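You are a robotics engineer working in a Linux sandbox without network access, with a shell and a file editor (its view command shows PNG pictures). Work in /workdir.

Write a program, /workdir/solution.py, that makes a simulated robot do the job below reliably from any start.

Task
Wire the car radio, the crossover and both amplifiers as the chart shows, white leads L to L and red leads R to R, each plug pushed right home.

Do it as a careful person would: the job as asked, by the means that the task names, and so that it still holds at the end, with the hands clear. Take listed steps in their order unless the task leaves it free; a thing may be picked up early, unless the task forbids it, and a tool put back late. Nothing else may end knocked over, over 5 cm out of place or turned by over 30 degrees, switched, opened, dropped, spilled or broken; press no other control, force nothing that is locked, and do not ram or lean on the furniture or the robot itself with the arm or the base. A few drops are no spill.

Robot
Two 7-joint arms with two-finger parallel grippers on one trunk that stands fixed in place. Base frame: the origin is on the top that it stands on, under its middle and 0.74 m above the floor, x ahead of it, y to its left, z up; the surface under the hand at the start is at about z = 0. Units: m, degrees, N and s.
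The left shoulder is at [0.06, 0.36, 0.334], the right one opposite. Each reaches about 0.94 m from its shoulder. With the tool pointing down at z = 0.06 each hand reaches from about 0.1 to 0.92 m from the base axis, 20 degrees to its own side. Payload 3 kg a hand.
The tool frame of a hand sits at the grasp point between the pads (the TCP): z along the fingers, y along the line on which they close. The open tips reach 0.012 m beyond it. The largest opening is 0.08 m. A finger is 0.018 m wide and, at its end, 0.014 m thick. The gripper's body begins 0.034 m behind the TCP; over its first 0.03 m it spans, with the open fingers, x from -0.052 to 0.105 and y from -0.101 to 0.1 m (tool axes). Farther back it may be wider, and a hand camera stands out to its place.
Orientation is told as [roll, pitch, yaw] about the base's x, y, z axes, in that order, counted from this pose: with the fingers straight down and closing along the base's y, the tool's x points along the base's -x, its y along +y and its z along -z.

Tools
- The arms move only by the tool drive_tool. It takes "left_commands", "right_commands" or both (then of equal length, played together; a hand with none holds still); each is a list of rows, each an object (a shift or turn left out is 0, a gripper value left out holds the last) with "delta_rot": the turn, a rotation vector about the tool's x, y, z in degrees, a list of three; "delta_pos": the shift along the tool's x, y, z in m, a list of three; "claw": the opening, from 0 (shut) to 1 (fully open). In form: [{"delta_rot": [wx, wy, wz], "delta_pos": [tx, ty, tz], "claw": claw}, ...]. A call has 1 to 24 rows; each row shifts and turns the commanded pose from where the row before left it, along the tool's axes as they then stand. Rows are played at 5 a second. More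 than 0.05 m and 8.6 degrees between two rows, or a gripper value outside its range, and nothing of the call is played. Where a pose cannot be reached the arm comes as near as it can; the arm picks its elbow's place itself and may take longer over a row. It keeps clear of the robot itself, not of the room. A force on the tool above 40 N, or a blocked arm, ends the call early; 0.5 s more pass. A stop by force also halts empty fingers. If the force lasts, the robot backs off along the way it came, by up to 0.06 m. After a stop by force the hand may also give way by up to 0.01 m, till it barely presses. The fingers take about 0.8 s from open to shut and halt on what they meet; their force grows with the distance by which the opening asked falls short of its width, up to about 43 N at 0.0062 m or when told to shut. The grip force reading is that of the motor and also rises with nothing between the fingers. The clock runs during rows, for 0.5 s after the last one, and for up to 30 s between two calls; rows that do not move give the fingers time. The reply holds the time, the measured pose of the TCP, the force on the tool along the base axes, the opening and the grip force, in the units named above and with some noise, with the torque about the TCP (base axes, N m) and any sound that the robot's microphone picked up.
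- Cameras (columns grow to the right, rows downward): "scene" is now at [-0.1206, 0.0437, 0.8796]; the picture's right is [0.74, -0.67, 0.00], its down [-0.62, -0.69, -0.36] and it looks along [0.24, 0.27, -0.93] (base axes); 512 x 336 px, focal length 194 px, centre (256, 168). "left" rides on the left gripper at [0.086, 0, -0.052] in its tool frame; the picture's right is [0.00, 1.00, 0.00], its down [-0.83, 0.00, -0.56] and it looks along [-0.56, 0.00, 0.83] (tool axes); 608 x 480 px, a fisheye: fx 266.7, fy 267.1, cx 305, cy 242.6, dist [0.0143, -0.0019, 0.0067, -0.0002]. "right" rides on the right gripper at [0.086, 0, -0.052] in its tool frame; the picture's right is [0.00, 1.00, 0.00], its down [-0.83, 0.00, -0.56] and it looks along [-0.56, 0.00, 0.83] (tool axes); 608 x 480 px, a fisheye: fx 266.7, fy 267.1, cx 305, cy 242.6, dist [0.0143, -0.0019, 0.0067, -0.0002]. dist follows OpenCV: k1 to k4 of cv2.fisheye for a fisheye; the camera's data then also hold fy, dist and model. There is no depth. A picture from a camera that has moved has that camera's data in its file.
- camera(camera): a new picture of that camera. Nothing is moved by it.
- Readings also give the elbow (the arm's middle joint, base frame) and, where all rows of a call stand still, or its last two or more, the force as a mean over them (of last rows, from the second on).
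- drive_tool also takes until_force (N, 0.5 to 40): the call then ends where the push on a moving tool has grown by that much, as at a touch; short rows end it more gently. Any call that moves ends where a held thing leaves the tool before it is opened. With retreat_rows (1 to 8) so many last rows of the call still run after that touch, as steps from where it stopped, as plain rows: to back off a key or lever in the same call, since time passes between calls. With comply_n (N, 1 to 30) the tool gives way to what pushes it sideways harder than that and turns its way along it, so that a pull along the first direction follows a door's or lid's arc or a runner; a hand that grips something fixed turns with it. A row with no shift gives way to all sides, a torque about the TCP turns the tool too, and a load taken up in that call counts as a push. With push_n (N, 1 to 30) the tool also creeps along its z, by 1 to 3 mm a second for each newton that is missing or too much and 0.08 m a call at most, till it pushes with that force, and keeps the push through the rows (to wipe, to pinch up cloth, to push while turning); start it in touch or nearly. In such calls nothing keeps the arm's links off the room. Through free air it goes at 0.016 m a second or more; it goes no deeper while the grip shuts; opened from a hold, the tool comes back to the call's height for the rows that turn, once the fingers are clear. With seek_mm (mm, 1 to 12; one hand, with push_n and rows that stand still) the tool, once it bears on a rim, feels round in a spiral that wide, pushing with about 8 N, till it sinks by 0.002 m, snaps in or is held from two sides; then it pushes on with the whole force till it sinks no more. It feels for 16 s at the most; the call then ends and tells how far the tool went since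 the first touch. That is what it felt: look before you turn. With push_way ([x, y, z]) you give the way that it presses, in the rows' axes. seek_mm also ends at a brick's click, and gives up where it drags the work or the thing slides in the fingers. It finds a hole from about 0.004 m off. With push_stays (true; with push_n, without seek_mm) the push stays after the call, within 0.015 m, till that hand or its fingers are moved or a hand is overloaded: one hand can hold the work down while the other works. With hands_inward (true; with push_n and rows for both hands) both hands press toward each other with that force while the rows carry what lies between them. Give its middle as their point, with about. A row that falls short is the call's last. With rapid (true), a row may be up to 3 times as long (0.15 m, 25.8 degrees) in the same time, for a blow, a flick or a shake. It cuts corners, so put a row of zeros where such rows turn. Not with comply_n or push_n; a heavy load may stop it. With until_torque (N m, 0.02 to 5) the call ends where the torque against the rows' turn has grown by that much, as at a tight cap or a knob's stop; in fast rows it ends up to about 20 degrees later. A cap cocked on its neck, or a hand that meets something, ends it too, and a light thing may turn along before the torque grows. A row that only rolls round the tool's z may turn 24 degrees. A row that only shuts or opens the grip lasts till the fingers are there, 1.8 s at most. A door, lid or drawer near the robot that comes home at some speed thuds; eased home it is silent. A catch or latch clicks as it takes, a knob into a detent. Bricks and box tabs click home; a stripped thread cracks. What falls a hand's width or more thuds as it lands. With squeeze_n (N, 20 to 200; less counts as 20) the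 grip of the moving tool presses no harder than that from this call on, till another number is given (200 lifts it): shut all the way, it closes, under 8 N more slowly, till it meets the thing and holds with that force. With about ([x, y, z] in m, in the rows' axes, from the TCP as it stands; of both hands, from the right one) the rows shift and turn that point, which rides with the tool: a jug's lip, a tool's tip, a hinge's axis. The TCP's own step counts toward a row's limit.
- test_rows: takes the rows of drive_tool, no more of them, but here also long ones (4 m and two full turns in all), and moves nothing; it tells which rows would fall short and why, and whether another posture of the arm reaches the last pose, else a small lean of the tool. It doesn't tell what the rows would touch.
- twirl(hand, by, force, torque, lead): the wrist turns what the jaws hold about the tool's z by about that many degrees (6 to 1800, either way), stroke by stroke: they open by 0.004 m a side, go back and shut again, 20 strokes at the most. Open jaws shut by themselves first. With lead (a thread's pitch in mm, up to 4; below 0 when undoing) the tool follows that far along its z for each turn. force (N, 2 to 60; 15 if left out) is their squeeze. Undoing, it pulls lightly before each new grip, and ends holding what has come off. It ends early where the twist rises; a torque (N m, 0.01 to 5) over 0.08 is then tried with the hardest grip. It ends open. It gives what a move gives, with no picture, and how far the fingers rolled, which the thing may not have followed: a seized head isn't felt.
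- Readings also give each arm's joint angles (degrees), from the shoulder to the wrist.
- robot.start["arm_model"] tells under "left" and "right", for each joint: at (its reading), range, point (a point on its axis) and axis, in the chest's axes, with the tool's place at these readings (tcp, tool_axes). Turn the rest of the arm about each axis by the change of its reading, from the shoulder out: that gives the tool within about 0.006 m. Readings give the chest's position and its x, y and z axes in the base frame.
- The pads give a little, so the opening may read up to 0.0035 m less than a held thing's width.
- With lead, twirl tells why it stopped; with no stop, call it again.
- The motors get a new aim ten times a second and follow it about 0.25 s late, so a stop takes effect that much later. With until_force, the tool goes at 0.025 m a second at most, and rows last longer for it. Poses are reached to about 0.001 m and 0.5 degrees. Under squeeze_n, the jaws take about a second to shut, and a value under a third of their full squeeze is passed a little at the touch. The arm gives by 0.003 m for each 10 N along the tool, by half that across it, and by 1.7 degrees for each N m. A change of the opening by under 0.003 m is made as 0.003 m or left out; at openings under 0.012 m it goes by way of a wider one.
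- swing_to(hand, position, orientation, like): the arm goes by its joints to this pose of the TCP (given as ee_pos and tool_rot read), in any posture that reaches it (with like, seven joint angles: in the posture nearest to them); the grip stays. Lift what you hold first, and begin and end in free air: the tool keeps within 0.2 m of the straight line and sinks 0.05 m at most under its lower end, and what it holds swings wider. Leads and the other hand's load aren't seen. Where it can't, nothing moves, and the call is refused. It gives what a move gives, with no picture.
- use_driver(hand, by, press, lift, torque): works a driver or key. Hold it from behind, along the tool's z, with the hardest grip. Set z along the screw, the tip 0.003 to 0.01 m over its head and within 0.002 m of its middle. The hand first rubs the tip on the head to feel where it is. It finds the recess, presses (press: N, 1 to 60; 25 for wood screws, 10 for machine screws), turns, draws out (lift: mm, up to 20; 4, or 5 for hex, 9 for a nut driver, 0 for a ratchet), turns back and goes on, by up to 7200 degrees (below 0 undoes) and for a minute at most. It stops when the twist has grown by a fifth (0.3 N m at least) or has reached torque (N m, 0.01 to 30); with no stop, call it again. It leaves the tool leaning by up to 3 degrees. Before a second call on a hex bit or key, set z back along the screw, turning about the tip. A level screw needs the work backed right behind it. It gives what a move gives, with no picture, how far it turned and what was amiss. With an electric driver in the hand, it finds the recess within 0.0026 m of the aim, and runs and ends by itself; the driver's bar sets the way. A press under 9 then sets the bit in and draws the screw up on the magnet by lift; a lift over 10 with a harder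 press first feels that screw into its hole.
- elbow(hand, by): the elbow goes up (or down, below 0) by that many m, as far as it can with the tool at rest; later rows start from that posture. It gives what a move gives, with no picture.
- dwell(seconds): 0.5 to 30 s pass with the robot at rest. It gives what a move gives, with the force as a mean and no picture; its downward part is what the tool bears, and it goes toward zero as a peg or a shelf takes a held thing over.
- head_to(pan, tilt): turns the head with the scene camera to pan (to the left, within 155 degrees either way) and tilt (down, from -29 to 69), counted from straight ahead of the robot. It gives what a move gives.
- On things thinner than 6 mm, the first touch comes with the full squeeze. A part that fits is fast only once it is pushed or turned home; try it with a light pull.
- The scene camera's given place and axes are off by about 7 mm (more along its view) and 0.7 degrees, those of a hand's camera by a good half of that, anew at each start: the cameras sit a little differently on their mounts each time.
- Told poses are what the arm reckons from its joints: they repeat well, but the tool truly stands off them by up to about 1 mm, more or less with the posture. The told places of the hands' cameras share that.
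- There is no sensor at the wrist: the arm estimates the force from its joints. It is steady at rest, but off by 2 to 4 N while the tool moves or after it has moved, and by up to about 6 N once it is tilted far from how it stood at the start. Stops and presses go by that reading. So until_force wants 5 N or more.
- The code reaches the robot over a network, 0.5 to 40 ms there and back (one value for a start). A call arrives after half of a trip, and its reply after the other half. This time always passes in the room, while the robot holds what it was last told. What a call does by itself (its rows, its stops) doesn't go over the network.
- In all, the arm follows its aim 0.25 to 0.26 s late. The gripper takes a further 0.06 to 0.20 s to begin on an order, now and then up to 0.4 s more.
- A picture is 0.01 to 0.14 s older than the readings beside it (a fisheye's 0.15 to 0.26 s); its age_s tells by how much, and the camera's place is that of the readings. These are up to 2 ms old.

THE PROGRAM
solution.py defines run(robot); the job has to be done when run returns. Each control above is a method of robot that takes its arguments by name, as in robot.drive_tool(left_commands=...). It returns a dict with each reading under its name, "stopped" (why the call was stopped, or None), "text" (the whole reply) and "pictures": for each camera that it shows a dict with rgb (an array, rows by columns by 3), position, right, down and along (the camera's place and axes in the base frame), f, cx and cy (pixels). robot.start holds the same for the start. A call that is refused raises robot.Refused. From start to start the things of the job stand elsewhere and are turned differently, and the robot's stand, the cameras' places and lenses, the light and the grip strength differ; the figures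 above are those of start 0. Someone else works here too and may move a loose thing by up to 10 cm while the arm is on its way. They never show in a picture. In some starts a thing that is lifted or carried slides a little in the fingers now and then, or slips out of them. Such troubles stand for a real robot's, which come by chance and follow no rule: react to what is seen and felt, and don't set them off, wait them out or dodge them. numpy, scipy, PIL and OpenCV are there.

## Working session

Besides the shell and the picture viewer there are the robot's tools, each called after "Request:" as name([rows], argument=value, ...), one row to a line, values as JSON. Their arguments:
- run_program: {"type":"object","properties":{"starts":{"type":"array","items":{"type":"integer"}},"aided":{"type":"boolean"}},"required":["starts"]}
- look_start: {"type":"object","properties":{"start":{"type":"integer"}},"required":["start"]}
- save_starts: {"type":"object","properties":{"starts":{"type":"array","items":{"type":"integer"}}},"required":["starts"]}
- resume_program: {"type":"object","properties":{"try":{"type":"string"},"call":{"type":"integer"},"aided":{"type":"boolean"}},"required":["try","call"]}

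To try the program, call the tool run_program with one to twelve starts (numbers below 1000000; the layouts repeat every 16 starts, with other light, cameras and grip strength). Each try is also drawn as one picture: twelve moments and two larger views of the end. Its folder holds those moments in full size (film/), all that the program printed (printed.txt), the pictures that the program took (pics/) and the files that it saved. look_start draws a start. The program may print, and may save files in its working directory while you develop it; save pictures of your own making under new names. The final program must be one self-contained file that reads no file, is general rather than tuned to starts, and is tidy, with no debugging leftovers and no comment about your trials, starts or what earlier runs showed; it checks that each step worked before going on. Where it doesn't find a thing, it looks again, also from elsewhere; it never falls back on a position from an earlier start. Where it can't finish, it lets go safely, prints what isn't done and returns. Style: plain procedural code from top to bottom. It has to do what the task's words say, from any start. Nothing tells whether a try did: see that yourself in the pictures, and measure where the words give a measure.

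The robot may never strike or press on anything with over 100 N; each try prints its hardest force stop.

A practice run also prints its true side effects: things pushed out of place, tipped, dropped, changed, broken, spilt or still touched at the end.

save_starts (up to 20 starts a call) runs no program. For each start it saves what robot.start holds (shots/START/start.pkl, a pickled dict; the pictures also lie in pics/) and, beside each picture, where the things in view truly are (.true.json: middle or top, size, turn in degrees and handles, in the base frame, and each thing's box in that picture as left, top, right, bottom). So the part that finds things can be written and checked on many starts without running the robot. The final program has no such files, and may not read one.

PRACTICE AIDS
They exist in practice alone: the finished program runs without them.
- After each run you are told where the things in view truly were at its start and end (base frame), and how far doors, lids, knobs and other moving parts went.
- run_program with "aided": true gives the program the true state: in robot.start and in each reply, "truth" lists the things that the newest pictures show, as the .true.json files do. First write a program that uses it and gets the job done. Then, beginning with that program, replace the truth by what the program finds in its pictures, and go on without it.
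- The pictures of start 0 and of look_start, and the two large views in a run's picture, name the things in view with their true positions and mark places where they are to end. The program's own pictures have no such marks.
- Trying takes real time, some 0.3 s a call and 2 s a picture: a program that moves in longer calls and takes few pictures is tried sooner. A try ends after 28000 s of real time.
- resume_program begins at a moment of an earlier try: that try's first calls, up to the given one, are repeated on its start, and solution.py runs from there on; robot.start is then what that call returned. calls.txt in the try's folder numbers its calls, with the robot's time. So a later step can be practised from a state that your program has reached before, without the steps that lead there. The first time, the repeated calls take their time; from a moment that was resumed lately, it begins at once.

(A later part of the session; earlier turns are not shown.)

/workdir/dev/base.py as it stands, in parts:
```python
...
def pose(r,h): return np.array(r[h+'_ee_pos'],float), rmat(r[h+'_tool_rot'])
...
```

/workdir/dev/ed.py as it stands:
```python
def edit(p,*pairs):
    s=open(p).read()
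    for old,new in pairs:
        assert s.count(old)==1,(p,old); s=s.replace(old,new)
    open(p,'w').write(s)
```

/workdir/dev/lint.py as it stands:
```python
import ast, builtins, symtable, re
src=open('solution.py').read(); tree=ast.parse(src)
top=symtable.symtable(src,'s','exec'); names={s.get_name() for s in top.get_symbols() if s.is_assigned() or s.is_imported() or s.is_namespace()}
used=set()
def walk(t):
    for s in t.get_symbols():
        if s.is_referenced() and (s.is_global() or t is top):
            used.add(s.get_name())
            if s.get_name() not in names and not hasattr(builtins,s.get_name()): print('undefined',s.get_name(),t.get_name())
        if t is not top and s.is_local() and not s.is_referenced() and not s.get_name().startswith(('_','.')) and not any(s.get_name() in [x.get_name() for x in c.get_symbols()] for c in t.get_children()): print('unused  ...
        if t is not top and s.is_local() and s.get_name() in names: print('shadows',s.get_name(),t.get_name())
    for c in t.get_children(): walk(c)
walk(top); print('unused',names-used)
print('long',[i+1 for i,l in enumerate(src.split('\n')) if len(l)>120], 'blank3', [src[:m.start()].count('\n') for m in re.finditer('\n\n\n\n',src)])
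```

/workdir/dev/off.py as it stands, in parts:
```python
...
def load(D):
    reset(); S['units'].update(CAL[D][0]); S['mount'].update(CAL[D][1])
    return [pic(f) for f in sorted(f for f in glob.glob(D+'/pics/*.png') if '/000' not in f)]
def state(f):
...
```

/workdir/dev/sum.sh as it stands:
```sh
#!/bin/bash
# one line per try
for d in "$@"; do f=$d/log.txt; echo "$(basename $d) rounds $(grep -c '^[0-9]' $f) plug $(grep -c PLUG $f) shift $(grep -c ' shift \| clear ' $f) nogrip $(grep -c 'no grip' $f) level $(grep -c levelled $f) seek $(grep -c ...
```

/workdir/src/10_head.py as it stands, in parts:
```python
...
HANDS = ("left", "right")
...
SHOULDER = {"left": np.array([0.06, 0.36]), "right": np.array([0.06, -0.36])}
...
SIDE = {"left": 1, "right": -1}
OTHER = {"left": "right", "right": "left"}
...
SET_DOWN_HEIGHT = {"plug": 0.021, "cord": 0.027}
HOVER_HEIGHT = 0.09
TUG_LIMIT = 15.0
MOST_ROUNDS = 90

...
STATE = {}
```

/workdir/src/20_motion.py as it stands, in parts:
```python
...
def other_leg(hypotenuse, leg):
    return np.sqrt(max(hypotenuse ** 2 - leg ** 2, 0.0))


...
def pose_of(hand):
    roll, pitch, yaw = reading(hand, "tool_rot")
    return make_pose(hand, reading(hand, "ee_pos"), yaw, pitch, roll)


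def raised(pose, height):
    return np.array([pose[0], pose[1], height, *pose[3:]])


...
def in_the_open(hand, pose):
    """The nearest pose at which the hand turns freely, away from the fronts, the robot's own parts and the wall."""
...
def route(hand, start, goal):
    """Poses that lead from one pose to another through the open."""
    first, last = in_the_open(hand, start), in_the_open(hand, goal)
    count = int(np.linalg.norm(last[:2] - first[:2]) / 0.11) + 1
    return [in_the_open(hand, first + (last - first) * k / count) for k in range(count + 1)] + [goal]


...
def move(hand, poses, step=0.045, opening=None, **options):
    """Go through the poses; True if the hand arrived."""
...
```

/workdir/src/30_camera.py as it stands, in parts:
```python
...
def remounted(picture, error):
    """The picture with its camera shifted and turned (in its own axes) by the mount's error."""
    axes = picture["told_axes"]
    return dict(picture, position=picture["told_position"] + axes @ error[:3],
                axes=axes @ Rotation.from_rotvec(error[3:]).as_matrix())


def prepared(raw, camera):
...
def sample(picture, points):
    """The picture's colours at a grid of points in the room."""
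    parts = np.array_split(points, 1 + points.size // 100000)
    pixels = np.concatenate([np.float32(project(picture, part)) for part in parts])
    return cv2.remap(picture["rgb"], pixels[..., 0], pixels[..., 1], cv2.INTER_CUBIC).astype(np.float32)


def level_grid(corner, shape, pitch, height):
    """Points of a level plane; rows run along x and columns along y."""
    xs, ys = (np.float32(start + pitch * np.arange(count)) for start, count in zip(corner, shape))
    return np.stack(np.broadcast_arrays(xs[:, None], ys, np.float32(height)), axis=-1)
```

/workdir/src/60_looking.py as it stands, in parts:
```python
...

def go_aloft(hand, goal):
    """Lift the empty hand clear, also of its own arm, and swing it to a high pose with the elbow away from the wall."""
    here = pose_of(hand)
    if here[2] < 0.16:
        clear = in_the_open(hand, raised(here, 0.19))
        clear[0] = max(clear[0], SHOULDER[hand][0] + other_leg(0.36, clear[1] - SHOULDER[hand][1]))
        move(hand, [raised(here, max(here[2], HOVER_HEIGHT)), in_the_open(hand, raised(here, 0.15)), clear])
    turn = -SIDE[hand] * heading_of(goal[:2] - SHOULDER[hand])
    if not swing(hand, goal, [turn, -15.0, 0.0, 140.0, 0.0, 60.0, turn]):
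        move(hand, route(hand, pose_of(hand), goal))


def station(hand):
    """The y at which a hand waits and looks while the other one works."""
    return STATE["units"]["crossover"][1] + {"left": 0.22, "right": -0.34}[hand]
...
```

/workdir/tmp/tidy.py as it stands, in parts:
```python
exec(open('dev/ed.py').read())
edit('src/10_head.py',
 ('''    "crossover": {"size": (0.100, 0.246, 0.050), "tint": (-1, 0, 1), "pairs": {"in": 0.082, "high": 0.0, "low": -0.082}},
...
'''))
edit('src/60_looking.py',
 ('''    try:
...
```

Request:
run_program(starts=[64,65,66,67,69,70,72,73])

```text
start 64: the program ran to its end; ended at 1370 s after 759 calls; force stops 0; side effects: none; picture: runs/035_start64/film.png
truly, at the start (base frame, m): white audio lead middle [0.225, 0.588, 0.003]; white plug middle [0.207, 0.458, 0.006], turned -9.0 degrees; white plug middle [0.251, 0.46, 0.006], turned -10.0 degrees; red audio lead middle [0.36, 0.463, 0.003]; red plug middle [0.347, 0.336, 0.006], turned -176.0 degrees; red plug middle [0.391, 0.334, 0.006], turned -7.0 degrees; white audio lead middle [0.323, 0.239, 0.003]; white plug middle [0.347, 0.11, 0.006], turned 8.0 degrees; white plug middle [0.388, 0.125, 0.006], turned 8.0 degrees; red audio lead middle [0.241, 0.311, 0.003]; red plug middle [0.177, 0.197, 0.006], turned 172.0 degrees; red plug middle [0.218, 0.182, 0.006], turned -32.0 degrees; white audio lead middle [0.144, -0.029, 0.004]; red audio lead middle [0.208, -0.098, 0.003]
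truly, at the end (base frame, m): white audio lead middle [0.263, 0.448, 0.018]; white plug middle [0.386, 0.532, 0.032], turned 87.0 degrees; white plug middle [0.386, 0.374, 0.032], turned -91.0 degrees; red audio lead middle [0.282, 0.431, 0.02]; red plug middle [0.386, 0.339, 0.032], turned -92.0 degrees; red plug middle [0.386, 0.495, 0.032], turned 87.0 degrees; white audio lead middle [0.269, 0.179, 0.017]; white plug middle [0.386, 0.072, 0.032], turned -79.0 degrees; white plug middle [0.386, 0.292, 0.032], turned -85.0 degrees; red audio lead middle [0.27, 0.147, 0.013]; red plug middle [0.386, 0.036, 0.032], turned 85.0 degrees; red plug middle [0.386, 0.256, 0.032], turned 81.0 degrees; white audio lead middle [0.291, 0.044, 0.017]; white plug middle [0.386, 0.21, 0.032], turned 91.0 degrees; white plug middle [0.386, -0.118, 0.032], turned -97.0 degrees; red audio lead middle [0.293, 0.007, 0.018]
All six leads are wired and every plug is home.

start 65: the program ran to its end; ended at 1646 s after 906 calls; force stops 0; side effects: none; picture: runs/035_start65/film.png
truly, at the start (base frame, m): white audio lead middle [0.238, 0.452, 0.003]; white plug middle [0.232, 0.322, 0.006], turned -28.0 degrees; red audio lead middle [0.287, 0.384, 0.003]; red plug middle [0.277, 0.25, 0.006], turned -154.0 degrees; red plug middle [0.317, 0.268, 0.006], turned 17.0 degrees; white audio lead middle [0.288, 0.136, 0.005]; white plug middle [0.301, 0.013, 0.006], turned -161.0 degrees; white plug middle [0.336, 0.009, 0.006], turned -162.0 degrees; red audio lead middle [0.225, 0.086, 0.003]; white audio lead middle [0.247, -0.291, 0.006]; red audio lead middle [0.29, -0.22, 0.003]; red plug middle [0.282, -0.089, 0.006], turned 177.0 degrees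; red plug middle [0.326, -0.095, 0.006], turned -15.0 degrees
truly, at the end (base frame, m): white audio lead middle [0.289, 0.35, 0.026]; white plug middle [0.386, 0.432, 0.032], turned 90.0 degrees; white plug middle [0.386, 0.274, 0.032], turned 91.0 degrees; red audio lead middle [0.349, 0.283, 0.024]; red plug middle [0.386, 0.396, 0.032], turned -90.0 degrees; red plug middle [0.386, 0.238, 0.032], turned -90.0 degrees; white audio lead middle [0.276, 0.077, 0.014]; white plug middle [0.386, -0.028, 0.032], turned -83.0 degrees; white plug middle [0.386, 0.192, 0.032], turned -87.0 degrees; red audio lead middle [0.271, 0.058, 0.019]; red plug middle [0.386, -0.064, 0.032], turned -80.0 degrees; red plug middle [0.386, 0.156, 0.032], turned -52.0 degrees; white audio lead middle [0.327, -0.053, 0.034]; white plug middle [0.386, -0.217, 0.032], turned 64.0 degrees; white plug middle [0.386, 0.11, 0.032], turned 91.0 degrees; red audio lead middle [0.334, -0.094, 0.024]
All six leads are wired and every plug is home.

start 66: the program ran to its end; ended at 1712 s after 983 calls; force stops 0; side effects: none; picture: runs/035_start66/film.png
truly, at the start (base frame, m): white audio lead middle [0.297, 0.353, 0.006]; red audio lead middle [0.298, 0.303, 0.003]; red plug middle [0.284, 0.174, 0.006], turned -2.0 degrees; red plug middle [0.327, 0.174, 0.006], turned -2.0 degrees; white audio lead middle [0.326, 0.097, 0.009]; white plug middle [0.324, 0.009, 0.006], turned -45.0 degrees; white plug middle [0.367, -0.003, 0.006], turned -21.0 degrees; red audio lead middle [0.189, 0.046, 0.003]; white audio lead middle [0.161, -0.214, 0.003]; red audio lead middle [0.299, -0.263, 0.003]; red plug middle [0.297, -0.133, 0.006], turned 173.0 degrees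; red plug middle [0.341, -0.14, 0.006], turned -20.0 degrees
truly, at the end (base frame, m): white audio lead middle [0.287, 0.201, 0.015]; white plug middle [0.385, 0.174, 0.031], turned -81.0 degrees; white plug middle [0.386, 0.332, 0.032], turned 84.0 degrees; red audio lead middle [0.276, 0.188, 0.019]; red plug middle [0.386, 0.296, 0.032], turned 93.0 degrees; red plug middle [0.386, 0.138, 0.031], turned -91.0 degrees; white audio lead middle [0.281, -0.008, 0.015]; white plug middle [0.386, -0.128, 0.032], turned -90.0 degrees; white plug middle [0.386, 0.092, 0.032], turned -84.0 degrees; red audio lead middle [0.27, -0.054, 0.013]; red plug middle [0.386, -0.164, 0.032], turned 87.0 degrees; red plug middle [0.386, 0.056, 0.032], turned -50.0 degrees; white audio lead middle [0.314, -0.157, 0.021]; white plug middle [0.386, -0.318, 0.032], turned 91.0 degrees; white plug middle [0.386, 0.01, 0.032], turned -107.0 degrees; red audio lead middle [0.294, -0.189, 0.015]
All six leads are wired and every plug is home.

start 67: the program ran to its end; ended at 1419 s after 823 calls; force stops 0; side effects: none; picture: runs/035_start67/film.png
truly, at the start (base frame, m): white audio lead middle [0.255, 0.327, 0.003]; white plug middle [0.167, 0.231, 0.006], turned -45.0 degrees; white plug middle [0.204, 0.207, 0.006], turned -45.0 degrees; red audio lead middle [0.356, 0.265, 0.003]; red plug middle [0.333, 0.139, 0.006], turned -175.0 degrees; red plug middle [0.378, 0.133, 0.006], turned -12.0 degrees; white audio lead middle [0.322, 0.104, 0.003]; white plug middle [0.309, -0.027, 0.006], turned -9.0 degrees; white plug middle [0.352, -0.024, 0.006], turned -6.0 degrees; red audio lead middle [0.226, 0.133, 0.003]; red plug middle [0.171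, 0.014, 0.006], turned 177.0 degrees; red plug middle [0.214, 0.003, 0.006], turned -27.0 degrees; white audio lead middle [0.281, -0.383, 0.003]; white plug middle [0.197, -0.283, 0.006], turned 24.0 degrees; white plug middle [0.235, -0.26, 0.006], turned -77.0 degrees; red audio lead middle [0.347, -0.314, 0.003]
truly, at the end (base frame, m): white audio lead middle [0.316, 0.182, 0.024]; white plug middle [0.386, 0.174, 0.032], turned 93.0 degrees; white plug middle [0.386, 0.332, 0.032], turned -89.0 degrees; red audio lead middle [0.285, 0.215, 0.015]; red plug middle [0.386, 0.296, 0.032], turned -90.0 degrees; red plug middle [0.386, 0.138, 0.032], turned 75.0 degrees; white audio lead middle [0.352, 0.008, 0.028]; white plug middle [0.386, -0.128, 0.032], turned 89.0 degrees; white plug middle [0.386, 0.092, 0.032], turned 91.0 degrees; red audio lead middle [0.274, -0.035, 0.015]; red plug middle [0.386, -0.164, 0.032], turned 84.0 degrees; red plug middle [0.386, 0.056, 0.032], turned 8.0 degrees; white audio lead middle [0.293, -0.157, 0.017]; white plug middle [0.386, 0.01, 0.032], turned 93.0 degrees; white plug middle [0.386, -0.318, 0.032], turned -91.0 degrees; red audio lead middle [0.295, -0.188, 0.015]
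All six leads are wired and every plug is home.

start 69: the program ran to its end; ended at 1783 s after 1006 calls; force stops 1, the hardest at 46 N; side effects: none; picture: runs/035_start69/film.png
truly, at the start (base frame, m): white audio lead middle [0.21, 0.288, 0.003]; red audio lead middle [0.327, 0.36, 0.003]; red plug middle [0.294, 0.234, 0.006], turned -172.0 degrees; red plug middle [0.338, 0.23, 0.006], turned -17.0 degrees; white audio lead middle [0.367, 0.089, 0.003]; white plug middle [0.349, -0.038, 0.006], turned -11.0 degrees; white plug middle [0.393, -0.041, 0.006], turned -11.0 degrees; red audio lead middle [0.115, 0.066, 0.003]; white audio lead middle [0.218, -0.293, 0.003]; red audio lead middle [0.302, -0.376, 0.003]; red plug middle [0.346, -0.253, 0.006], turned -64.0 degrees; red plug middle [0.385, -0.275, 0.006], turned -40.0 degrees
truly, at the end (base frame, m): white audio lead middle [0.301, 0.28, 0.018]; white plug middle [0.386, 0.175, 0.032], turned 8.0 degrees; white plug middle [0.386, 0.331, 0.032], turned 105.0 degrees; red audio lead middle [0.339, 0.201, 0.015]; red plug middle [0.386, 0.296, 0.032], turned -90.0 degrees; red plug middle [0.386, 0.138, 0.032], turned 92.0 degrees; white audio lead middle [0.269, -0.022, 0.014]; white plug middle [0.386, -0.128, 0.032], turned -89.0 degrees; white plug middle [0.386, 0.092, 0.032], turned -89.0 degrees; red audio lead middle [0.269, -0.053, 0.019]; red plug middle [0.386, -0.164, 0.032], turned 84.0 degrees; red plug middle [0.386, 0.056, 0.032], turned -89.0 degrees; white audio lead middle [0.329, -0.156, 0.023]; white plug middle [0.386, -0.318, 0.031], turned -90.0 degrees; white plug middle [0.386, 0.01, 0.032], turned -88.0 degrees; red audio lead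 middle [0.294, -0.19, 0.018]
All six leads are wired and every plug is home.

start 70: the program ran to its end; ended at 1453 s after 836 calls; force stops 0; side effects: none; picture: runs/035_start70/film.png
truly, at the start (base frame, m): white audio lead middle [0.215, 0.293, 0.003]; red audio lead middle [0.331, 0.306, 0.003]; red plug middle [0.308, 0.177, 0.006], turned -32.0 degrees; white audio lead middle [0.376, 0.064, 0.003]; white plug middle [0.347, -0.056, 0.006], turned -29.0 degrees; white plug middle [0.389, -0.069, 0.006], turned -23.0 degrees; red audio lead middle [0.124, 0.005, 0.003]; white audio lead middle [0.209, -0.316, 0.003]; red audio lead middle [0.295, -0.345, 0.003]; red plug middle [0.332, -0.223, 0.006], turned 172.0 degrees; red plug middle [0.366, -0.235, 0.006], turned -36.0 degrees
truly, at the end (base frame, m): white audio lead middle [0.289, 0.265, 0.023]; white plug middle [0.386, 0.174, 0.032], turned 68.0 degrees; white plug middle [0.386, 0.332, 0.032], turned -90.0 degrees; red audio lead middle [0.285, 0.256, 0.024]; red plug middle [0.386, 0.139, 0.032], turned -92.0 degrees; red plug middle [0.386, 0.296, 0.032], turned -40.0 degrees; white audio lead middle [0.283, -0.008, 0.015]; white plug middle [0.386, -0.128, 0.032], turned 86.0 degrees; white plug middle [0.386, 0.092, 0.032], turned 67.0 degrees; red audio lead middle [0.288, -0.058, 0.017]; red plug middle [0.386, -0.164, 0.032], turned -84.0 degrees; red plug middle [0.386, 0.056, 0.032], turned -89.0 degrees; white audio lead middle [0.293, -0.152, 0.016]; white plug middle [0.386, 0.01, 0.032], turned 107.0 degrees; white plug middle [0.386, -0.318, 0.032], turned -102.0 degrees; red audio lead middle [0.319, -0.187, 0.026]
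All six leads are wired and every plug is home.

start 72: the program ran to its end; ended at 1696 s after 937 calls; force stops 2, the hardest at 40 N; side effects: none; picture: runs/035_start72/film.png
truly, at the start (base frame, m): white audio lead middle [0.178, 0.563, 0.003]; white plug middle [0.203, 0.434, 0.006], turned 9.0 degrees; white plug middle [0.244, 0.45, 0.006], turned 9.0 degrees; red audio lead middle [0.361, 0.459, 0.003]; red plug middle [0.346, 0.331, 0.006], turned -179.0 degrees; red plug middle [0.39, 0.329, 0.006], turned -8.0 degrees; white audio lead middle [0.336, 0.264, 0.003]; white plug middle [0.336, 0.149, 0.006], turned -63.0 degrees; white plug middle [0.379, 0.14, 0.006], turned -23.0 degrees; red audio lead middle [0.247, 0.305, 0.003]; red plug middle [0.173, 0.197, 0.006], turned 169.0 degrees; red plug middle [0.213, 0.179, 0.006], turned -39.0 degrees; white audio lead middle [0.131, -0.115, 0.003]; white plug middle [0.164, 0.012, 0.006], turned -26.0 degrees; white plug middle [0.204, -0.006, 0.006], turned -37.0 degrees; red audio lead middle [0.381, -0.119, 0.003]
truly, at the end (base frame, m): white audio lead middle [0.262, 0.451, 0.018]; white plug middle [0.386, 0.374, 0.032], turned 91.0 degrees; white plug middle [0.386, 0.532, 0.032], turned 72.0 degrees; red audio lead middle [0.268, 0.404, 0.015]; red plug middle [0.386, 0.338, 0.032], turned 88.0 degrees; red plug middle [0.386, 0.496, 0.032], turned 89.0 degrees; white audio lead middle [0.295, 0.216, 0.025]; white plug middle [0.386, 0.292, 0.032], turned -90.0 degrees; white plug middle [0.386, 0.072, 0.032], turned -92.0 degrees; red audio lead middle [0.269, 0.148, 0.015]; red plug middle [0.386, 0.036, 0.032], turned 85.0 degrees; red plug middle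 [0.386, 0.256, 0.032], turned -73.0 degrees; white audio lead middle [0.294, 0.047, 0.015]; white plug middle [0.386, 0.21, 0.032], turned 93.0 degrees; white plug middle [0.386, -0.118, 0.032], turned 93.0 degrees; red audio lead middle [0.324, 0.01, 0.025]
All six leads are wired and every plug is home.

start 73: the program ran to its end; ended at 1863 s after 994 calls; force stops 0; side effects: none; picture: runs/035_start73/film.png
truly, at the start (base frame, m): white audio lead middle [0.212, 0.227, 0.004]; white plug middle [0.135, 0.122, 0.006], turned 101.0 degrees; white plug middle [0.174, 0.101, 0.006], turned -51.0 degrees; red audio lead middle [0.379, 0.305, 0.003]; red plug middle [0.341, 0.199, 0.006], turned 148.0 degrees; red plug middle [0.375, 0.171, 0.006], turned -44.0 degrees; white audio lead middle [0.359, 0.014, 0.003]; white plug middle [0.322, -0.112, 0.006], turned -18.0 degrees; white plug middle [0.366, -0.117, 0.006], turned -19.0 degrees; red audio lead middle [0.14, 0.1, 0.003]; red plug middle [0.104, -0.026, 0.006], turned -170.0 degrees; red plug middle [0.147, -0.031, 0.006], turned -26.0 degrees; white audio lead middle [0.24, -0.255, 0.003]; white plug middle [0.215, -0.127, 0.006], turned -12.0 degrees; white plug middle [0.259, -0.126, 0.006], turned -12.0 degrees; red audio lead middle [0.357, -0.368, 0.003]
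truly, at the end (base frame, m): white audio lead middle [0.262, 0.248, 0.019]; white plug middle [0.385, 0.332, 0.032], turned 95.0 degrees; white plug middle [0.386, 0.174, 0.032], turned 90.0 degrees; red audio lead middle [0.352, 0.198, 0.018]; red plug middle [0.386, 0.138, 0.032], turned -90.0 degrees; red plug middle [0.386, 0.296, 0.032], turned -79.0 degrees; white audio lead middle [0.291, -0.048, 0.021]; white plug middle [0.386, -0.128, 0.032], turned 90.0 degrees; white plug middle [0.386, 0.091, 0.032], turned 94.0 degrees; red audio lead middle [0.328, -0.044, 0.024]; red plug middle [0.386, 0.056, 0.032], turned 92.0 degrees; red plug middle [0.386, -0.164, 0.032], turned 90.0 degrees; white audio lead middle [0.295, -0.15, 0.018]; white plug middle [0.386, 0.01, 0.032], turned 96.0 degrees; white plug middle [0.386, -0.318, 0.032], turned -178.0 degrees; red audio lead middle [0.302, -0.172, 0.02]
All six leads are wired and every plug is home.
```

```bash
cd /workdir; dev/sum.sh runs/035_* | cut -c1-160; for s in 69 72; do grep -B6 -A4 "! .*40 N" runs/035_start$s/log.txt | cut -c1-190; echo ----; done; for d in runs/035_*; do grep gaps $d/log.txt | tail -1; done; grep -h "ARM\|elbow\|refused" runs/035_*/log.txt | cut -c1-200
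```

```text
035_start64 rounds 23 plug 12 shift 10 nogrip 0 level 1 seek 0 pop 0 thud 0 stop40 0 carry 0 shake 0 mend 0 arm 0 | All six leads are wired and every plug is ho
035_start65 rounds 29 plug 16 shift 11 nogrip 5 level 0 seek 1 pop 0 thud 0 stop40 0 carry 0 shake 0 mend 0 arm 0 | All six leads are wired and every plug is ho
035_start66 rounds 28 plug 13 shift 18 nogrip 1 level 2 seek 3 pop 0 thud 2 stop40 0 carry 1 shake 0 mend 0 arm 0 | All six leads are wired and every plug is ho
035_start67 rounds 24 plug 13 shift 11 nogrip 0 level 1 seek 1 pop 0 thud 0 stop40 0 carry 0 shake 0 mend 0 arm 0 | All six leads are wired and every plug is ho
035_start69 rounds 30 plug 17 shift 12 nogrip 5 level 4 seek 2 pop 0 thud 0 stop40 0 carry 1 shake 0 mend 0 arm 0 | All six leads are wired and every plug is ho
035_start70 rounds 24 plug 14 shift 6 nogrip 1 level 1 seek 3 pop 1 thud 0 stop40 0 carry 1 shake 0 mend 1 arm 0 | All six leads are wired and every plug is hom
035_start72 rounds 29 plug 14 shift 14 nogrip 7 level 1 seek 0 pop 0 thud 0 stop40 2 carry 0 shake 3 mend 0 arm 0 | All six leads are wired and every plug is ho
035_start73 rounds 29 plug 16 shift 12 nogrip 3 level 4 seek 2 pop 0 thud 0 stop40 0 carry 0 shake 0 mend 0 arm 0 | All six leads are wired and every plug is ho
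----
    close [ 1.7 -0.7  0.   1.8]
    down 10.1
    no grip
    gaps basw:-0.8 loww:-0.2 
11 t=580 c=345 in=2 left cord b0.27 [0.082, 0.677, 0.012, -74.2] [0.0, 180.0, 0.0, 0.0] cost 3.7 shift radio/red [0.36, 0.33, 45.8] | w8/215 w14/129 w35/129 r4/182 r13/182 r4/182
    close [-0.5 -0.1  0.   0. ]
      ! call 350 t=588.8 drive_tool stopped in row 9 (left hand): the force on the tool passed its limit at 40 N (the readings are from after the stop); the commanded
    down 0.1
    gaps basw:-1.0 loww:-1.2 
12 t=651 c=371 in=2 left plug b0.00 [0.364, 0.527, 0.017, 88.2] [0.0, 0.0, 0.0, -8.0] cost 0.7 PLUG in/red [0.36, 0.34, 0.13] | w9/189 w80/101 w18/101 r4/154 r19/155 r5/154
    close [ 1.1  2.7  0.  -3. ]
--
    down 1.2
    push ('radio', 'red') [-12.9  -0.5   8.6] snap 0.0109
    gaps basw:-1.0 loww:-1.2 inr:-1.2 radr:0.0 
15 t=815 c=473 in=4 right cord b0.34 [0.292, 0.274, 0.012, 128.0] [0.0, 0.0, 0.0, 0.0] cost 2.8 shift high/white [0.2, 0.22, 98.0] | w8/171 w80/85 w14/85 r9/232 r17/177 r5/177
    close [0.4 0.3 0.  0. ]
    down 0.5
      ! call 479 t=825.4 drive_tool stopped in row 1 (right hand): the force on the tool passed its limit at 40 N (the readings are from after the stop); the commande
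    gaps basw:-0.8 loww:-1.8 inr:-0.8 radr:0.0 
16 t=900 c=499 in=4 left plug b0.00 [0.233, -0.008, 0.014, -67.8] [0.0, 0.0, 0.0, 0.0] cost 0.1 PLUG treble/white [0.36, 0.07, -0.28] | w9/190 w80/89 w10/89 r8/256 r15/177 r6/177
    close [-0.3 -2.5  0.  -0.6]
    down 0.8
----
    gaps higr:-0.2 trer:-0.5 lowr:-0.2 basr:-0.2 basw:-0.5 loww:-0.2 radr:-0.2 inr:-0.2 inw:-0.8 radw:0.0 higw:-1.0 trew:-0.8 
    gaps higw:-0.8 trew:0.0 higr:-0.8 trer:0.2 basw:-0.2 loww:-0.8 lowr:-0.2 basr:0.5 inw:-0.2 radw:-0.2 radr:-0.5 inr:-0.8 
    gaps lowr:0.2 basr:0.2 higr:-0.8 trer:0.0 inw:0.0 radw:0.0 trew:-0.5 higw:-0.5 loww:0.0 basw:-0.2 radr:-0.2 inr:-0.5 
    gaps inr:-0.2 radr:-0.5 lowr:-0.8 basr:0.2 higr:0.0 trer:0.0 trew:-0.2 higw:-0.2 inw:-0.5 radw:-1.0 basw:-0.5 loww:-0.5 
    gaps trew:-0.5 higw:-0.5 inw:-0.5 radw:-0.5 lowr:0.2 basr:-0.5 trer:-0.5 higr:0.0 loww:0.2 basw:-0.5 inr:-0.5 radr:0.2 
    gaps higw:-0.2 trew:-0.8 basw:-0.2 loww:-0.8 radr:0.2 higr:0.2 trer:0.0 inr:-0.2 inw:-0.5 radw:-0.2 lowr:0.0 basr:-0.5 
    gaps basw:-0.8 loww:-0.5 inr:-0.5 radr:-0.2 trew:-0.8 higw:-0.8 higr:-0.5 trer:-0.5 basr:0.0 lowr:0.5 inw:-0.5 radw:-0.2 
    gaps basw:-0.8 loww:-0.8 lowr:0.2 basr:-0.8 radr:-0.2 inr:-0.8 trew:-0.5 higw:0.8 inw:-1.2 radw:0.8 trer:-0.5 higr:-0.8 
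      ! swing_to refused it found no way there; nothing moved
      ! swing_to refused it found no way there; nothing moved
```

```bash
cd /workdir; cat > dev/ends.py <<'E'
# end views of tries, from the last pictures that the program took
import sys,glob,json,cv2,numpy as np
exec(''.join(open(f).read() for f in sorted(glob.glob('/workdir/src/*.py'))))
STATE.update(mount={h:np.zeros(6) for h in HANDS})
tiles=[]
for d in sys.argv[1:]:
    P=[]
    for f in sorted(glob.glob(d+'/pics/*.png'),key=lambda f:int(f.split('/')[-1].split('_')[0]))[-3:]:
        p=json.load(open(f[:-4]+'.json')); p['rgb']=cv2.imread(f)[...,::-1].copy(); P.append(prepared(p,f[:-4].split('_')[-1]))
    ys=sorted(p['position'][1] for p in P)
    grid=level_grid((0.13,ys[1]-0.46),(310,880),0.001,0.03)
    nearest=np.argmin([np.abs(grid[...,1]-p['position'][1]) for p in P],axis=0)
    im=np.choose(nearest[...,None],[np.clip(sample(p,grid),0,255) for p in P])[::-1,::-1]
    im=np.ascontiguousarray(np.uint8(255*(im/255)**0.7)); cv2.putText(im,d.split('_')[-1],(3,300),0,0.6,(255,255,0),2); tiles.append(im)
while len(tiles)%2: tiles.append(tiles[0]*0)
cv2.imwrite('/workdir/tmp/a.png',np.vstack([np.hstack(tiles[i:i+2]) for i in range(0,len(tiles),2)])[...,::-1])
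E
python3 dev/ends.py runs/035_*
```

```text
(no output)
```

View /workdir/tmp/a.png

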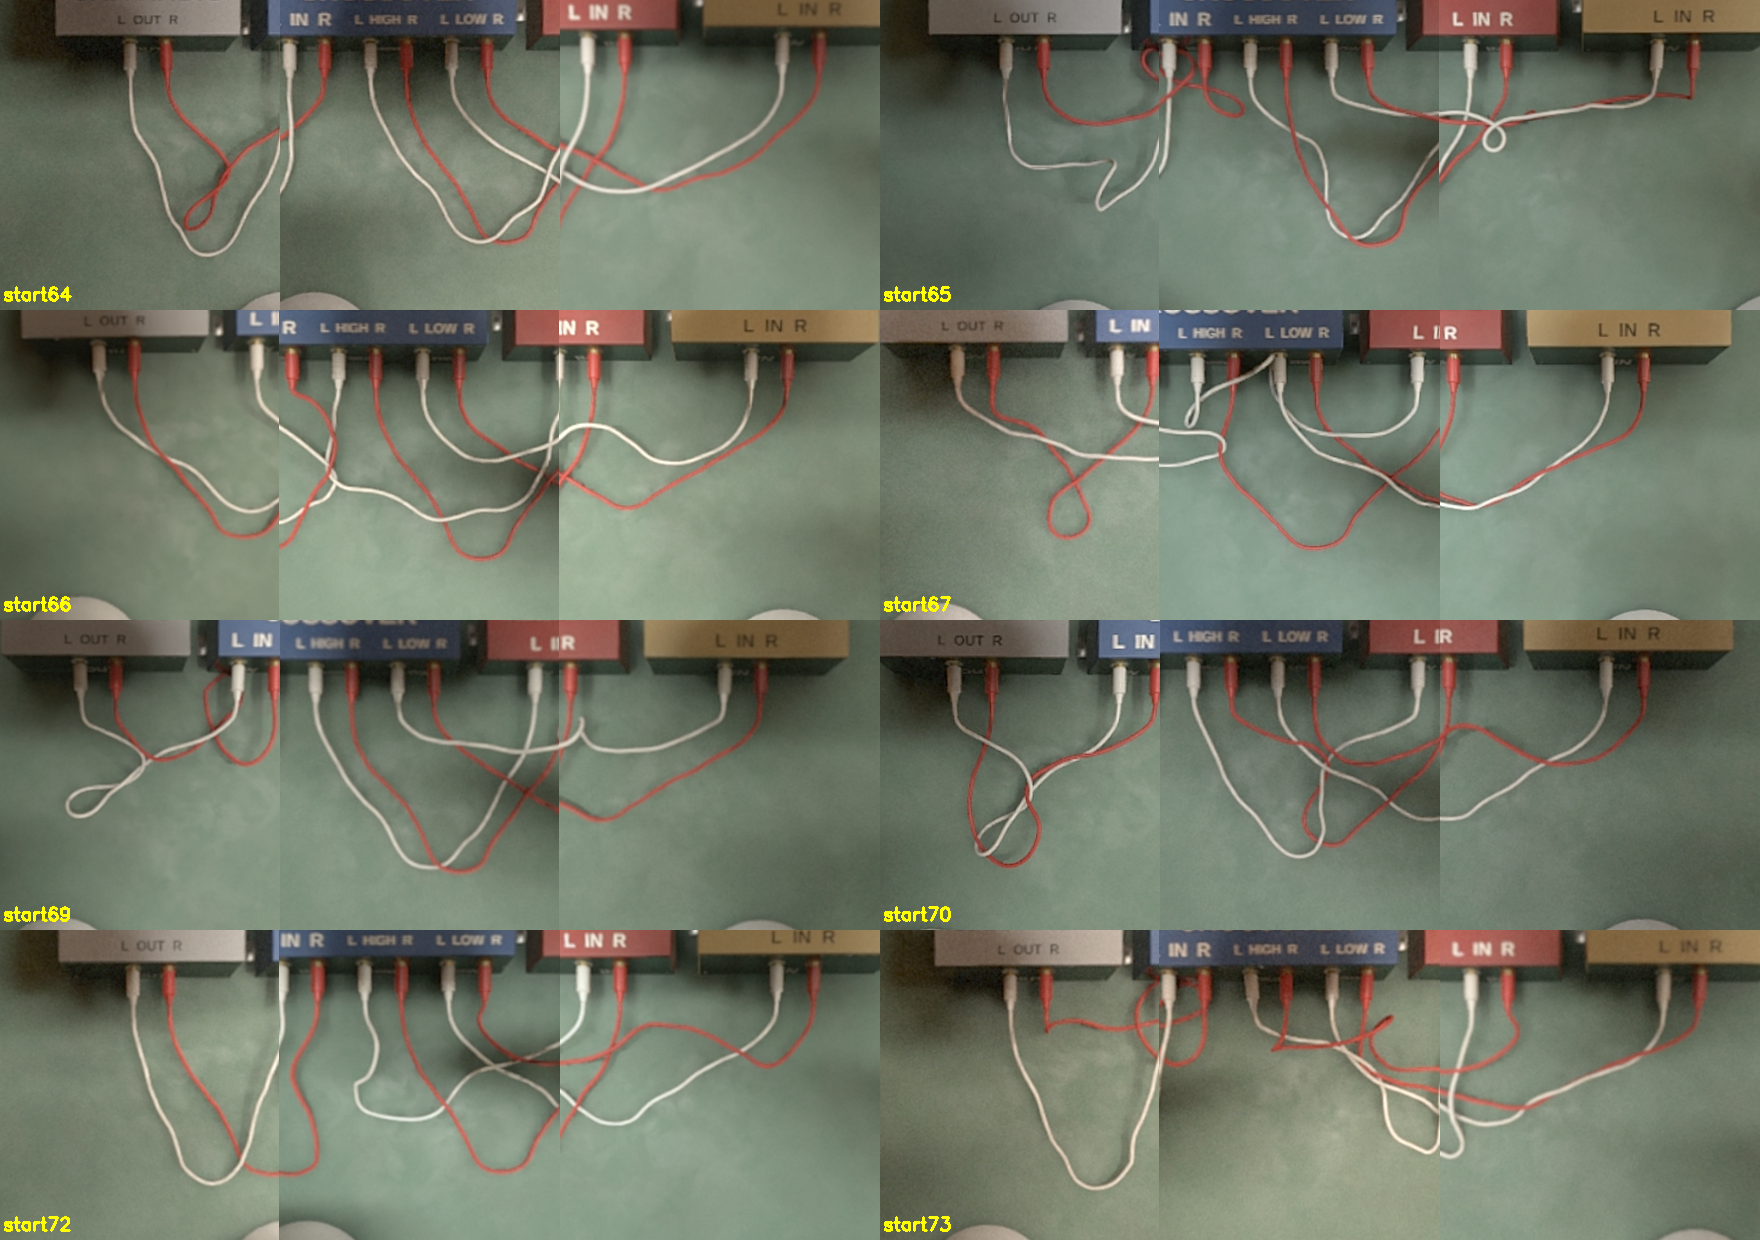

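```bash
cd /workdir; grep -B7 -A6 "! .*46 N" runs/035_start69/log.txt | cut -c1-210; echo ---; grep -B8 -A12 "pop" runs/035_start70/log.txt | cut -c1-190; echo ---; grep -B5 -A2 "shaken" runs/035_start72/log.txt | cut -c1-190; echo; grep -B4 -A4 refused runs/035_*/log.txt | cut -c6-190
```

```text
    push ('in', 'red') [-14.9   0.2   8.3] snap 0.0106
    gaps trew:-0.5 higw:-1.0 inw:-0.8 radw:-0.2 lowr:0.0 basr:0.0 trer:-0.2 higr:-0.5 loww:-0.5 basw:0.0 inr:0.2 
29 t=1726 c=967 in=11 right plug b0.00 [0.25, 0.266, 0.014, 148.2] [0.0, 0.0, 0.0, 0.0] cost 0.4 PLUG radio/red [0.36, 0.3, -0.08] | w9/324 w13/320 w25/320 r7/212 r9/210 r80/210
    close [-2.8  2.4  0.  -1.8]
    down -1.0
    push ('radio', 'red') [-13.6   0.2   6.2] snap 0.0109
      ! call 993 t=1767.6 drive_tool right hand out of reach, approached as far as the arm can: row 3 (row 3: the arm would meet the other arm; short by 0.012 m and 0.0 degrees)
      ! call 994 t=1768.8 swing_to stopped (left hand): the force on the tool passed its limit at 46 N (the readings are from after the stop); the commanded pose is 
    gaps trew:-0.5 higw:-0.5 inw:-0.5 radw:-0.5 lowr:0.2 basr:-0.5 trer:-0.5 higr:0.0 loww:0.2 basw:-0.5 inr:-0.5 radr:0.2 
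30 t=1782 c=1006 in=12 | w11/268 w80/256 w23/256 r8/313 r10/311 r18/311
---
      ! call 374 t=None test_rows left hand would fall short: row 6, 8, 9, 10 (row 6: the arm would meet the other arm; short by 0.037 m and 8.0 degrees; another posture of the arm reaches t
    not in reach left [ 0.278  0.115  0.027  0.     9.    13.2  ]
      ! call 375 t=None test_rows left hand would fall short: row 6, 8, 9, 10, 11, 12, 13 (row 6: the arm would meet the other arm; short by 0.043 m and 2.0 degrees; another posture of the a
    not in reach left [  0.176  -0.004   0.027   0.      0.    -94.8  ]
10 t=616 c=377 in=8 right cord b0.07 [0.224, 0.228, 0.012, 258.0] [0.0, 0.0, 0.0, 0.0] cost 2.6 shift radio/white [0.19, 0.17, 258.0] | w12/233 w9/233 w8/259 r8/267 r10/245 r4/245
    close [-0.5  0.1  0.   0. ]
    down 1.0
    carry ended stopped in row 7 (right hand): the force on the tool changed by as much as was asked; the commanded pose now lies on the row's line, as far along as the tool got [  0.203   0
      ! call 389 t=649.1 drive_tool heard pop
    gaps higw:-0.5 trew:-0.5 basw:-0.5 loww:-0.8 radr:2.3 inr:NONE higr:-1.0 trer:0.0 doubtful ('radio', 'red')
11 t=676 c=405 in=7 left plug b0.00 [0.256, 0.092, 0.013, -67.2] [0.0, 0.0, 0.0, 0.0] cost 1.2 PLUG in/red [0.36, 0.14, -0.08] | w11/239 w9/241 w9/239 r6/169 r11/263 r4/169
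    close [ 1.3 -3.4  0.  -1.2]
    down -0.4
    push ('in', 'red') [-12.    0.4   7.3] snap 0.0108
    gaps higw:-0.5 trew:-0.5 basw:-0.5 loww:0.2 radr:2.0 higr:0.0 trer:-0.2 inr:-0.5 doubtful ('radio', 'red')
      ! call 445 t=None test_rows left hand would fall short: row 6, 7, 8, 9, 10, 11, 12 (row 6: the arm would meet the other arm; short by 0.05 m and 3.0 degrees; another posture of the arm
    not in reach left [   0.161    0.051    0.027    0.       0.    -112.   ]
      ! call 446 t=None test_rows left hand would fall short: row 6, 8, 9, 10, 11, 12, 13, 14 (row 6: the arm would meet the other arm; short by 0.036 m and 7.0 degrees; another posture of t
    not in reach left [  0.284  -0.361   0.027   0.     -9.    -71.   ]
      ! call 447 t=None test_rows left hand would fall short: row 12, 13, 14 (row 12: the arm would meet the other arm; short by 0.103 m and 0.0 degrees; another posture of the arm reaches t
    not in reach left [   0.18    -0.013    0.027    0.       0.    -245.   ]
---
    gaps basw:-1.0 loww:0.0 
4 t=230 c=141 in=2 left cord b0.25 [0.354, 0.559, 0.012, -6.2] [0.0, 180.0, 0.0, 0.0] cost 3.4 shift in/red [0.1, 0.7, 53.8] | w10/214 w11/153 w14/153 r6/178 r14/178 r4/180
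    close [-0.2 -1.5  0.   0. ]
    down 0.0
    gaps basw:-0.8 loww:-0.8 
    shaken left None [  0.251  -0.      0.159   0.      0.3   -89.9  ]
    gaps basw:-0.5 loww:-0.5 
5 t=322 c=182 in=2 left cord b0.08 [0.237, 0.657, 0.012, -28.2] [0.0, 0.0, 0.0, 0.0] cost 2.6 shift radio/red [0.24, 0.62, -28.2] | w9/207 w8/154 w16/154 r4/176 r19/174 r5/174
--
6 t=357 c=204 in=2 left plug b0.00 [0.299, 0.613, 0.015, -56.0] [0.0, -20.0, 12.0, 0.0] cost 2.5 PLUG radio/red [0.36, 0.5, -0.22] | w8/211 w14/178 w7/178 r5/179 r14/179 r4/180
    close [ 1.4 -0.7  0.   1.8]
    down 7.9
    no grip
    gaps basw:-0.8 loww:-1.0 
    shaken left None [  0.251   0.      0.162   0.2    -0.1   -89.8  ]
    gaps basw:-0.8 loww:-0.2 
7 t=411 c=241 in=2 left cord b0.10 [0.213, 0.664, 0.012, -24.2] [0.0, 0.0, 0.0, 0.0] cost 2.7 shift radio/red [0.22, 0.62, -24.2] | w9/200 w49/114 w15/114 r3/177 r5/176 r18/176
--
8 t=446 c=263 in=2 left cord b0.12 [0.199, 0.671, 0.012, -45.2] [0.0, -15.0, 0.0, 0.0] cost 3.4 shift radio/red [0.2, 0.63, -45.2] | w8/215 w14/158 w6/158 r4/180 r14/180 r4/180
    close [-0.5 -0.9  0.  10. ]
    down 3.9
    no grip
    gaps basw:-0.8 loww:-0.5 
    shaken left None [  0.251  -0.      0.16    0.      0.    -89.7  ]
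    gaps basw:-0.8 loww:-0.2 
9 t=504 c=300 in=2 left cord b0.08 [0.231, 0.657, 0.012, -20.0] [0.0, 0.0, 0.0, 0.0] cost 3.4 shift radio/red [0.24, 0.61, -20.0] | w9/214 w7/157 w15/157 r3/178 r4/176 r18/176

035_start65/log.txt-6 t=333 c=222 in=4 right cord b0.08 [0.205, 0.204, 0.012, 252.2] [0.0, 0.0, 0.0, 0.0] cost 1.9 shift in/red [0.24, 0.24, 252.2] | w14/259 w5/188 w6/188 r8/246 r6/168
035_start65/log.txt-    close [  1.4  -0.5   0.  -10. ]
035_start65/log.txt-    down -0.1
035_start65/log.txt-      ! call 235 t=364.6 drive_tool right hand out of reach, approached as far as the arm can: row 4 (row 4: the arm would meet the other arm; short by 0.011 m and 0
035_start65/log.txt:      ! swing_to refused it found no way there; nothing moved
035_start65/log.txt-      ! call 236 t=365.3 drive_tool right hand out of reach, approached as far as the arm can: row 1 (row 1: the arm would meet the other arm; short by 0.004 m and 6
035_start65/log.txt-      ! call 237 t=366.0 drive_tool right hand out of reach, approached as far as the arm can: row 1 (row 1: the arm would meet the other arm; short by 0.005 m and 8
035_start65/log.txt-    gaps higw:-1.8 trew:-0.2 higr:-1.2 trer:-0.2 
035_start65/log.txt-7 t=388 c=250 in=4 left cord b0.20 [0.278, 0.515, 0.014, -115.2] [0.0, -15.0, -9.0, 0.0] cost 4.8 shift radio/white [0.32, 0.08, -175.2] | w18/253 w5/186 w8/186 r9/2

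035_start66/log.txt-    gaps lowr:-0.2 basr:0.2 higr:-1.0 trer:0.0 inw:-0.5 radw:0.0 trew:-0.2 higw:-1.2 loww:0.2 basw:-0.5 
035_start66/log.txt-22 t=1280 c=754 in=10 right cord b0.14 [0.315, 0.252, 0.013, 175.0] [0.0, 0.0, 0.0, 0.0] cost 2.1 shift in/red [0.36, 0.28, 175.0] | w10/208 w10/208 w9/319 r8/262 r1
035_start66/log.txt-    close [0.  0.5 0.  0. ]
035_start66/log.txt-    down -0.0
035_start66/log.txt:      ! swing_to refused it found no way there; nothing moved
035_start66/log.txt-    gaps lowr:-0.2 basr:0.5 higr:-0.8 trer:-0.2 inw:-0.8 radw:-0.2 trew:-0.5 higw:-0.8 loww:-0.2 basw:0.0 
035_start66/log.txt-23 t=1340 c=781 in=10 right cord b0.12 [0.339, 0.284, 0.03, 175.2] [0.0, 0.0, 0.0, 0.0] cost 4.1 shift in/red [0.27, 0.16, 175.2] | w11/209 w10/209 w9/338 r8/229 r9/
035_start66/log.txt-    close [-0.  -0.5  0.   0. ]
035_start66/log.txt-    down 0.4
```

```bash
cd /workdir; python3 - <<'E'
exec(open('dev/ed.py').read())
s=open('src/60_looking.py').read()
old=s[s.index('def go_aloft'):s.index('    turn = -SIDE[hand]')]
print(old)
edit('src/60_looking.py',(old,'''def go_aloft(hand, goal):
    """Lift the empty hand clear of the table, the other hand and its own arm, and swing it to a high pose.

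    The elbow ends in line with the hand, and so away from the wall.
    """
    here = pose_of(hand)
    aside = SIDE[hand] * max(HANDS_APART - SIDE[hand] * (here[1] - pose_of(OTHER[hand])[1]), 0.0)
    if here[2] < 0.16 or aside:
        lifted = raised(here, max(here[2], HOVER_HEIGHT))
        apart = in_the_open(hand, raised(here, max(here[2], 0.12)) + [0.0, aside, 0.0, 0.0, 0.0, 0.0])
        clear = raised(apart, max(here[2], 0.19))
        clear[0] = max(clear[0], SHOULDER[hand][0] + other_leg(0.36, clear[1] - SHOULDER[hand][1]))
        move(hand, [lifted, *route(hand, lifted, apart), clear])
'''))
edit('src/10_head.py',('HOVER_HEIGHT = 0.09\n','HOVER_HEIGHT = 0.09\nHANDS_APART = 0.34\n'))
E
grep -n "def find_units" -A16 src/60_looking.py; python3 - <<'E'
import pickle
for k in range(16):
    s=pickle.load(open(f'/workdir/shots/{k}/start.pkl','rb')); print(k,s['left_ee_pos'],s['right_ee_pos'])
E
```

```text
def go_aloft(hand, goal):
    """Lift the empty hand clear, also of its own arm, and swing it to a high pose with the elbow away from the wall."""
    here = pose_of(hand)
    if here[2] < 0.16:
        clear = in_the_open(hand, raised(here, 0.19))
        clear[0] = max(clear[0], SHOULDER[hand][0] + other_leg(0.36, clear[1] - SHOULDER[hand][1]))
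        move(hand, [raised(here, max(here[2], HOVER_HEIGHT)), in_the_open(hand, raised(here, 0.15)), clear])

51:def find_units():
52-    """Find the four units from above; True if all were found."""
53-    pictures = []
54-    for shift, height in ((0.0, 0.26), (-0.14, 0.30), (0.08, 0.22)):
55-        goals = {"left": 0.33 + shift, "right": -0.17 + shift}
56-        for hand in sorted(HANDS, key=lambda hand: SIDE[hand] * (pose_of(hand)[1] - goals[hand])):
57-            go_aloft(hand, lookout(hand, goals[hand], height))
58-        pictures += [photograph(hand) for hand in HANDS]
59-        middle = find_top("crossover", pictures, (0.3, -0.4), (0.35, 1.1))
60-        if middle is not None:
61-            units = {unit: find_top(unit, pictures, middle[:2] - [0.05, 0.65], (0.27, 1.1)) for unit in UNITS}
62-            if all(place is not None for place in units.values()):
63-                STATE["units"].update(units)
64-                return True
65-    return False
66-
67-
0 [0.3603, 0.4398, 0.3117] [0.5504, 0.0947, 0.2794]
1 [0.457, 0.3362, 0.3368] [0.5404, -0.1166, 0.3537]
2 [0.4961, 0.1878, 0.3553] [0.5708, -0.1904, 0.277]
3 [0.5536, 0.2136, 0.3336] [0.5982, -0.2366, 0.3307]
4 [0.351, 0.5067, 0.3478] [0.5574, 0.0511, 0.3024]
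5 [0.5257, 0.2284, 0.3432] [0.5513, -0.2518, 0.3341]
6 [0.5095, 0.1713, 0.3294] [0.4752, -0.2019, 0.3142]
7 [0.4189, 0.5552, 0.3405] [0.5263, -0.0097, 0.3259]
8 [0.3565, 0.4383, 0.3304] [0.6335, 0.0287, 0.3295]
9 [0.641, 0.1961, 0.2942] [0.5793, -0.3102, 0.3597]
10 [0.5897, 0.2199, 0.3642] [0.4875, -0.2888, 0.3629]
11 [0.6438, 0.1254, 0.3347] [0.585, -0.3547, 0.3057]
12 [0.4188, 0.5167, 0.3192] [0.6026, 0.0448, 0.2611]
13 [0.3325, 0.4793, 0.3238] [0.5808, 0.0217, 0.3317]
14 [0.4339, 0.5207, 0.3192] [0.5563, 0.0262, 0.277]
15 [0.4384, 0.509, 0.3565] [0.5585, 0.11, 0.3512]
```

```bash
cd /workdir; python3 - <<'E'
exec(open('dev/ed.py').read())
edit('src/60_looking.py',('''        lifted = raised(here, max(here[2], HOVER_HEIGHT))
        apart = in_the_open(hand, raised(here, max(here[2], 0.12)) + [0.0, aside, 0.0, 0.0, 0.0, 0.0])
        clear = raised(apart, max(here[2], 0.19))
''','''        lifted, higher = (raised(here, max(here[2], height)) for height in (HOVER_HEIGHT, 0.12))
        apart = in_the_open(hand, higher + [0.0, aside, 0.0, 0.0, 0.0, 0.0])
        clear = raised(apart, max(here[2], 0.19))
'''),('*route(hand, lifted, apart), clear]','*route(hand, higher, apart), clear]'))
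E
dev/build.sh; python3 dev/lint.py | grep -v "unused local"; dev/build.sh dev/debug.py dev/watch.py; grep -c "meet the other arm" runs/03[45]_*/log.txt | tr '\n' ' '; echo; grep -h "drive_tool.*out of reach" runs/03[45]_*/log.txt | sed 's/.*(row [0-9]*: //; s/;.*//' | sort | uniq -c
```

```text
unused {'run'}
long [] blank3 []
runs/034_start52/log.txt:1 runs/034_start55/log.txt:1 runs/034_start58/log.txt:8 runs/034_start59/log.txt:13 runs/034_start60/log.txt:2 runs/034_start61/log.txt:1 runs/034_start62/log.txt:1 runs/034_start63/log.txt:4 runs/035_start64/log.txt:1 runs/035_start65/log.txt:8 runs/035_start66/log.txt:18 runs/035_start67/log.txt:29 runs/035_start69/log.txt:10 runs/035_start70/log.txt:16 runs/035_start72/log.txt:0 runs/035_start73/log.txt:3 
     20 the arm would meet the other arm
      2 the arm would meet the robot's body
```

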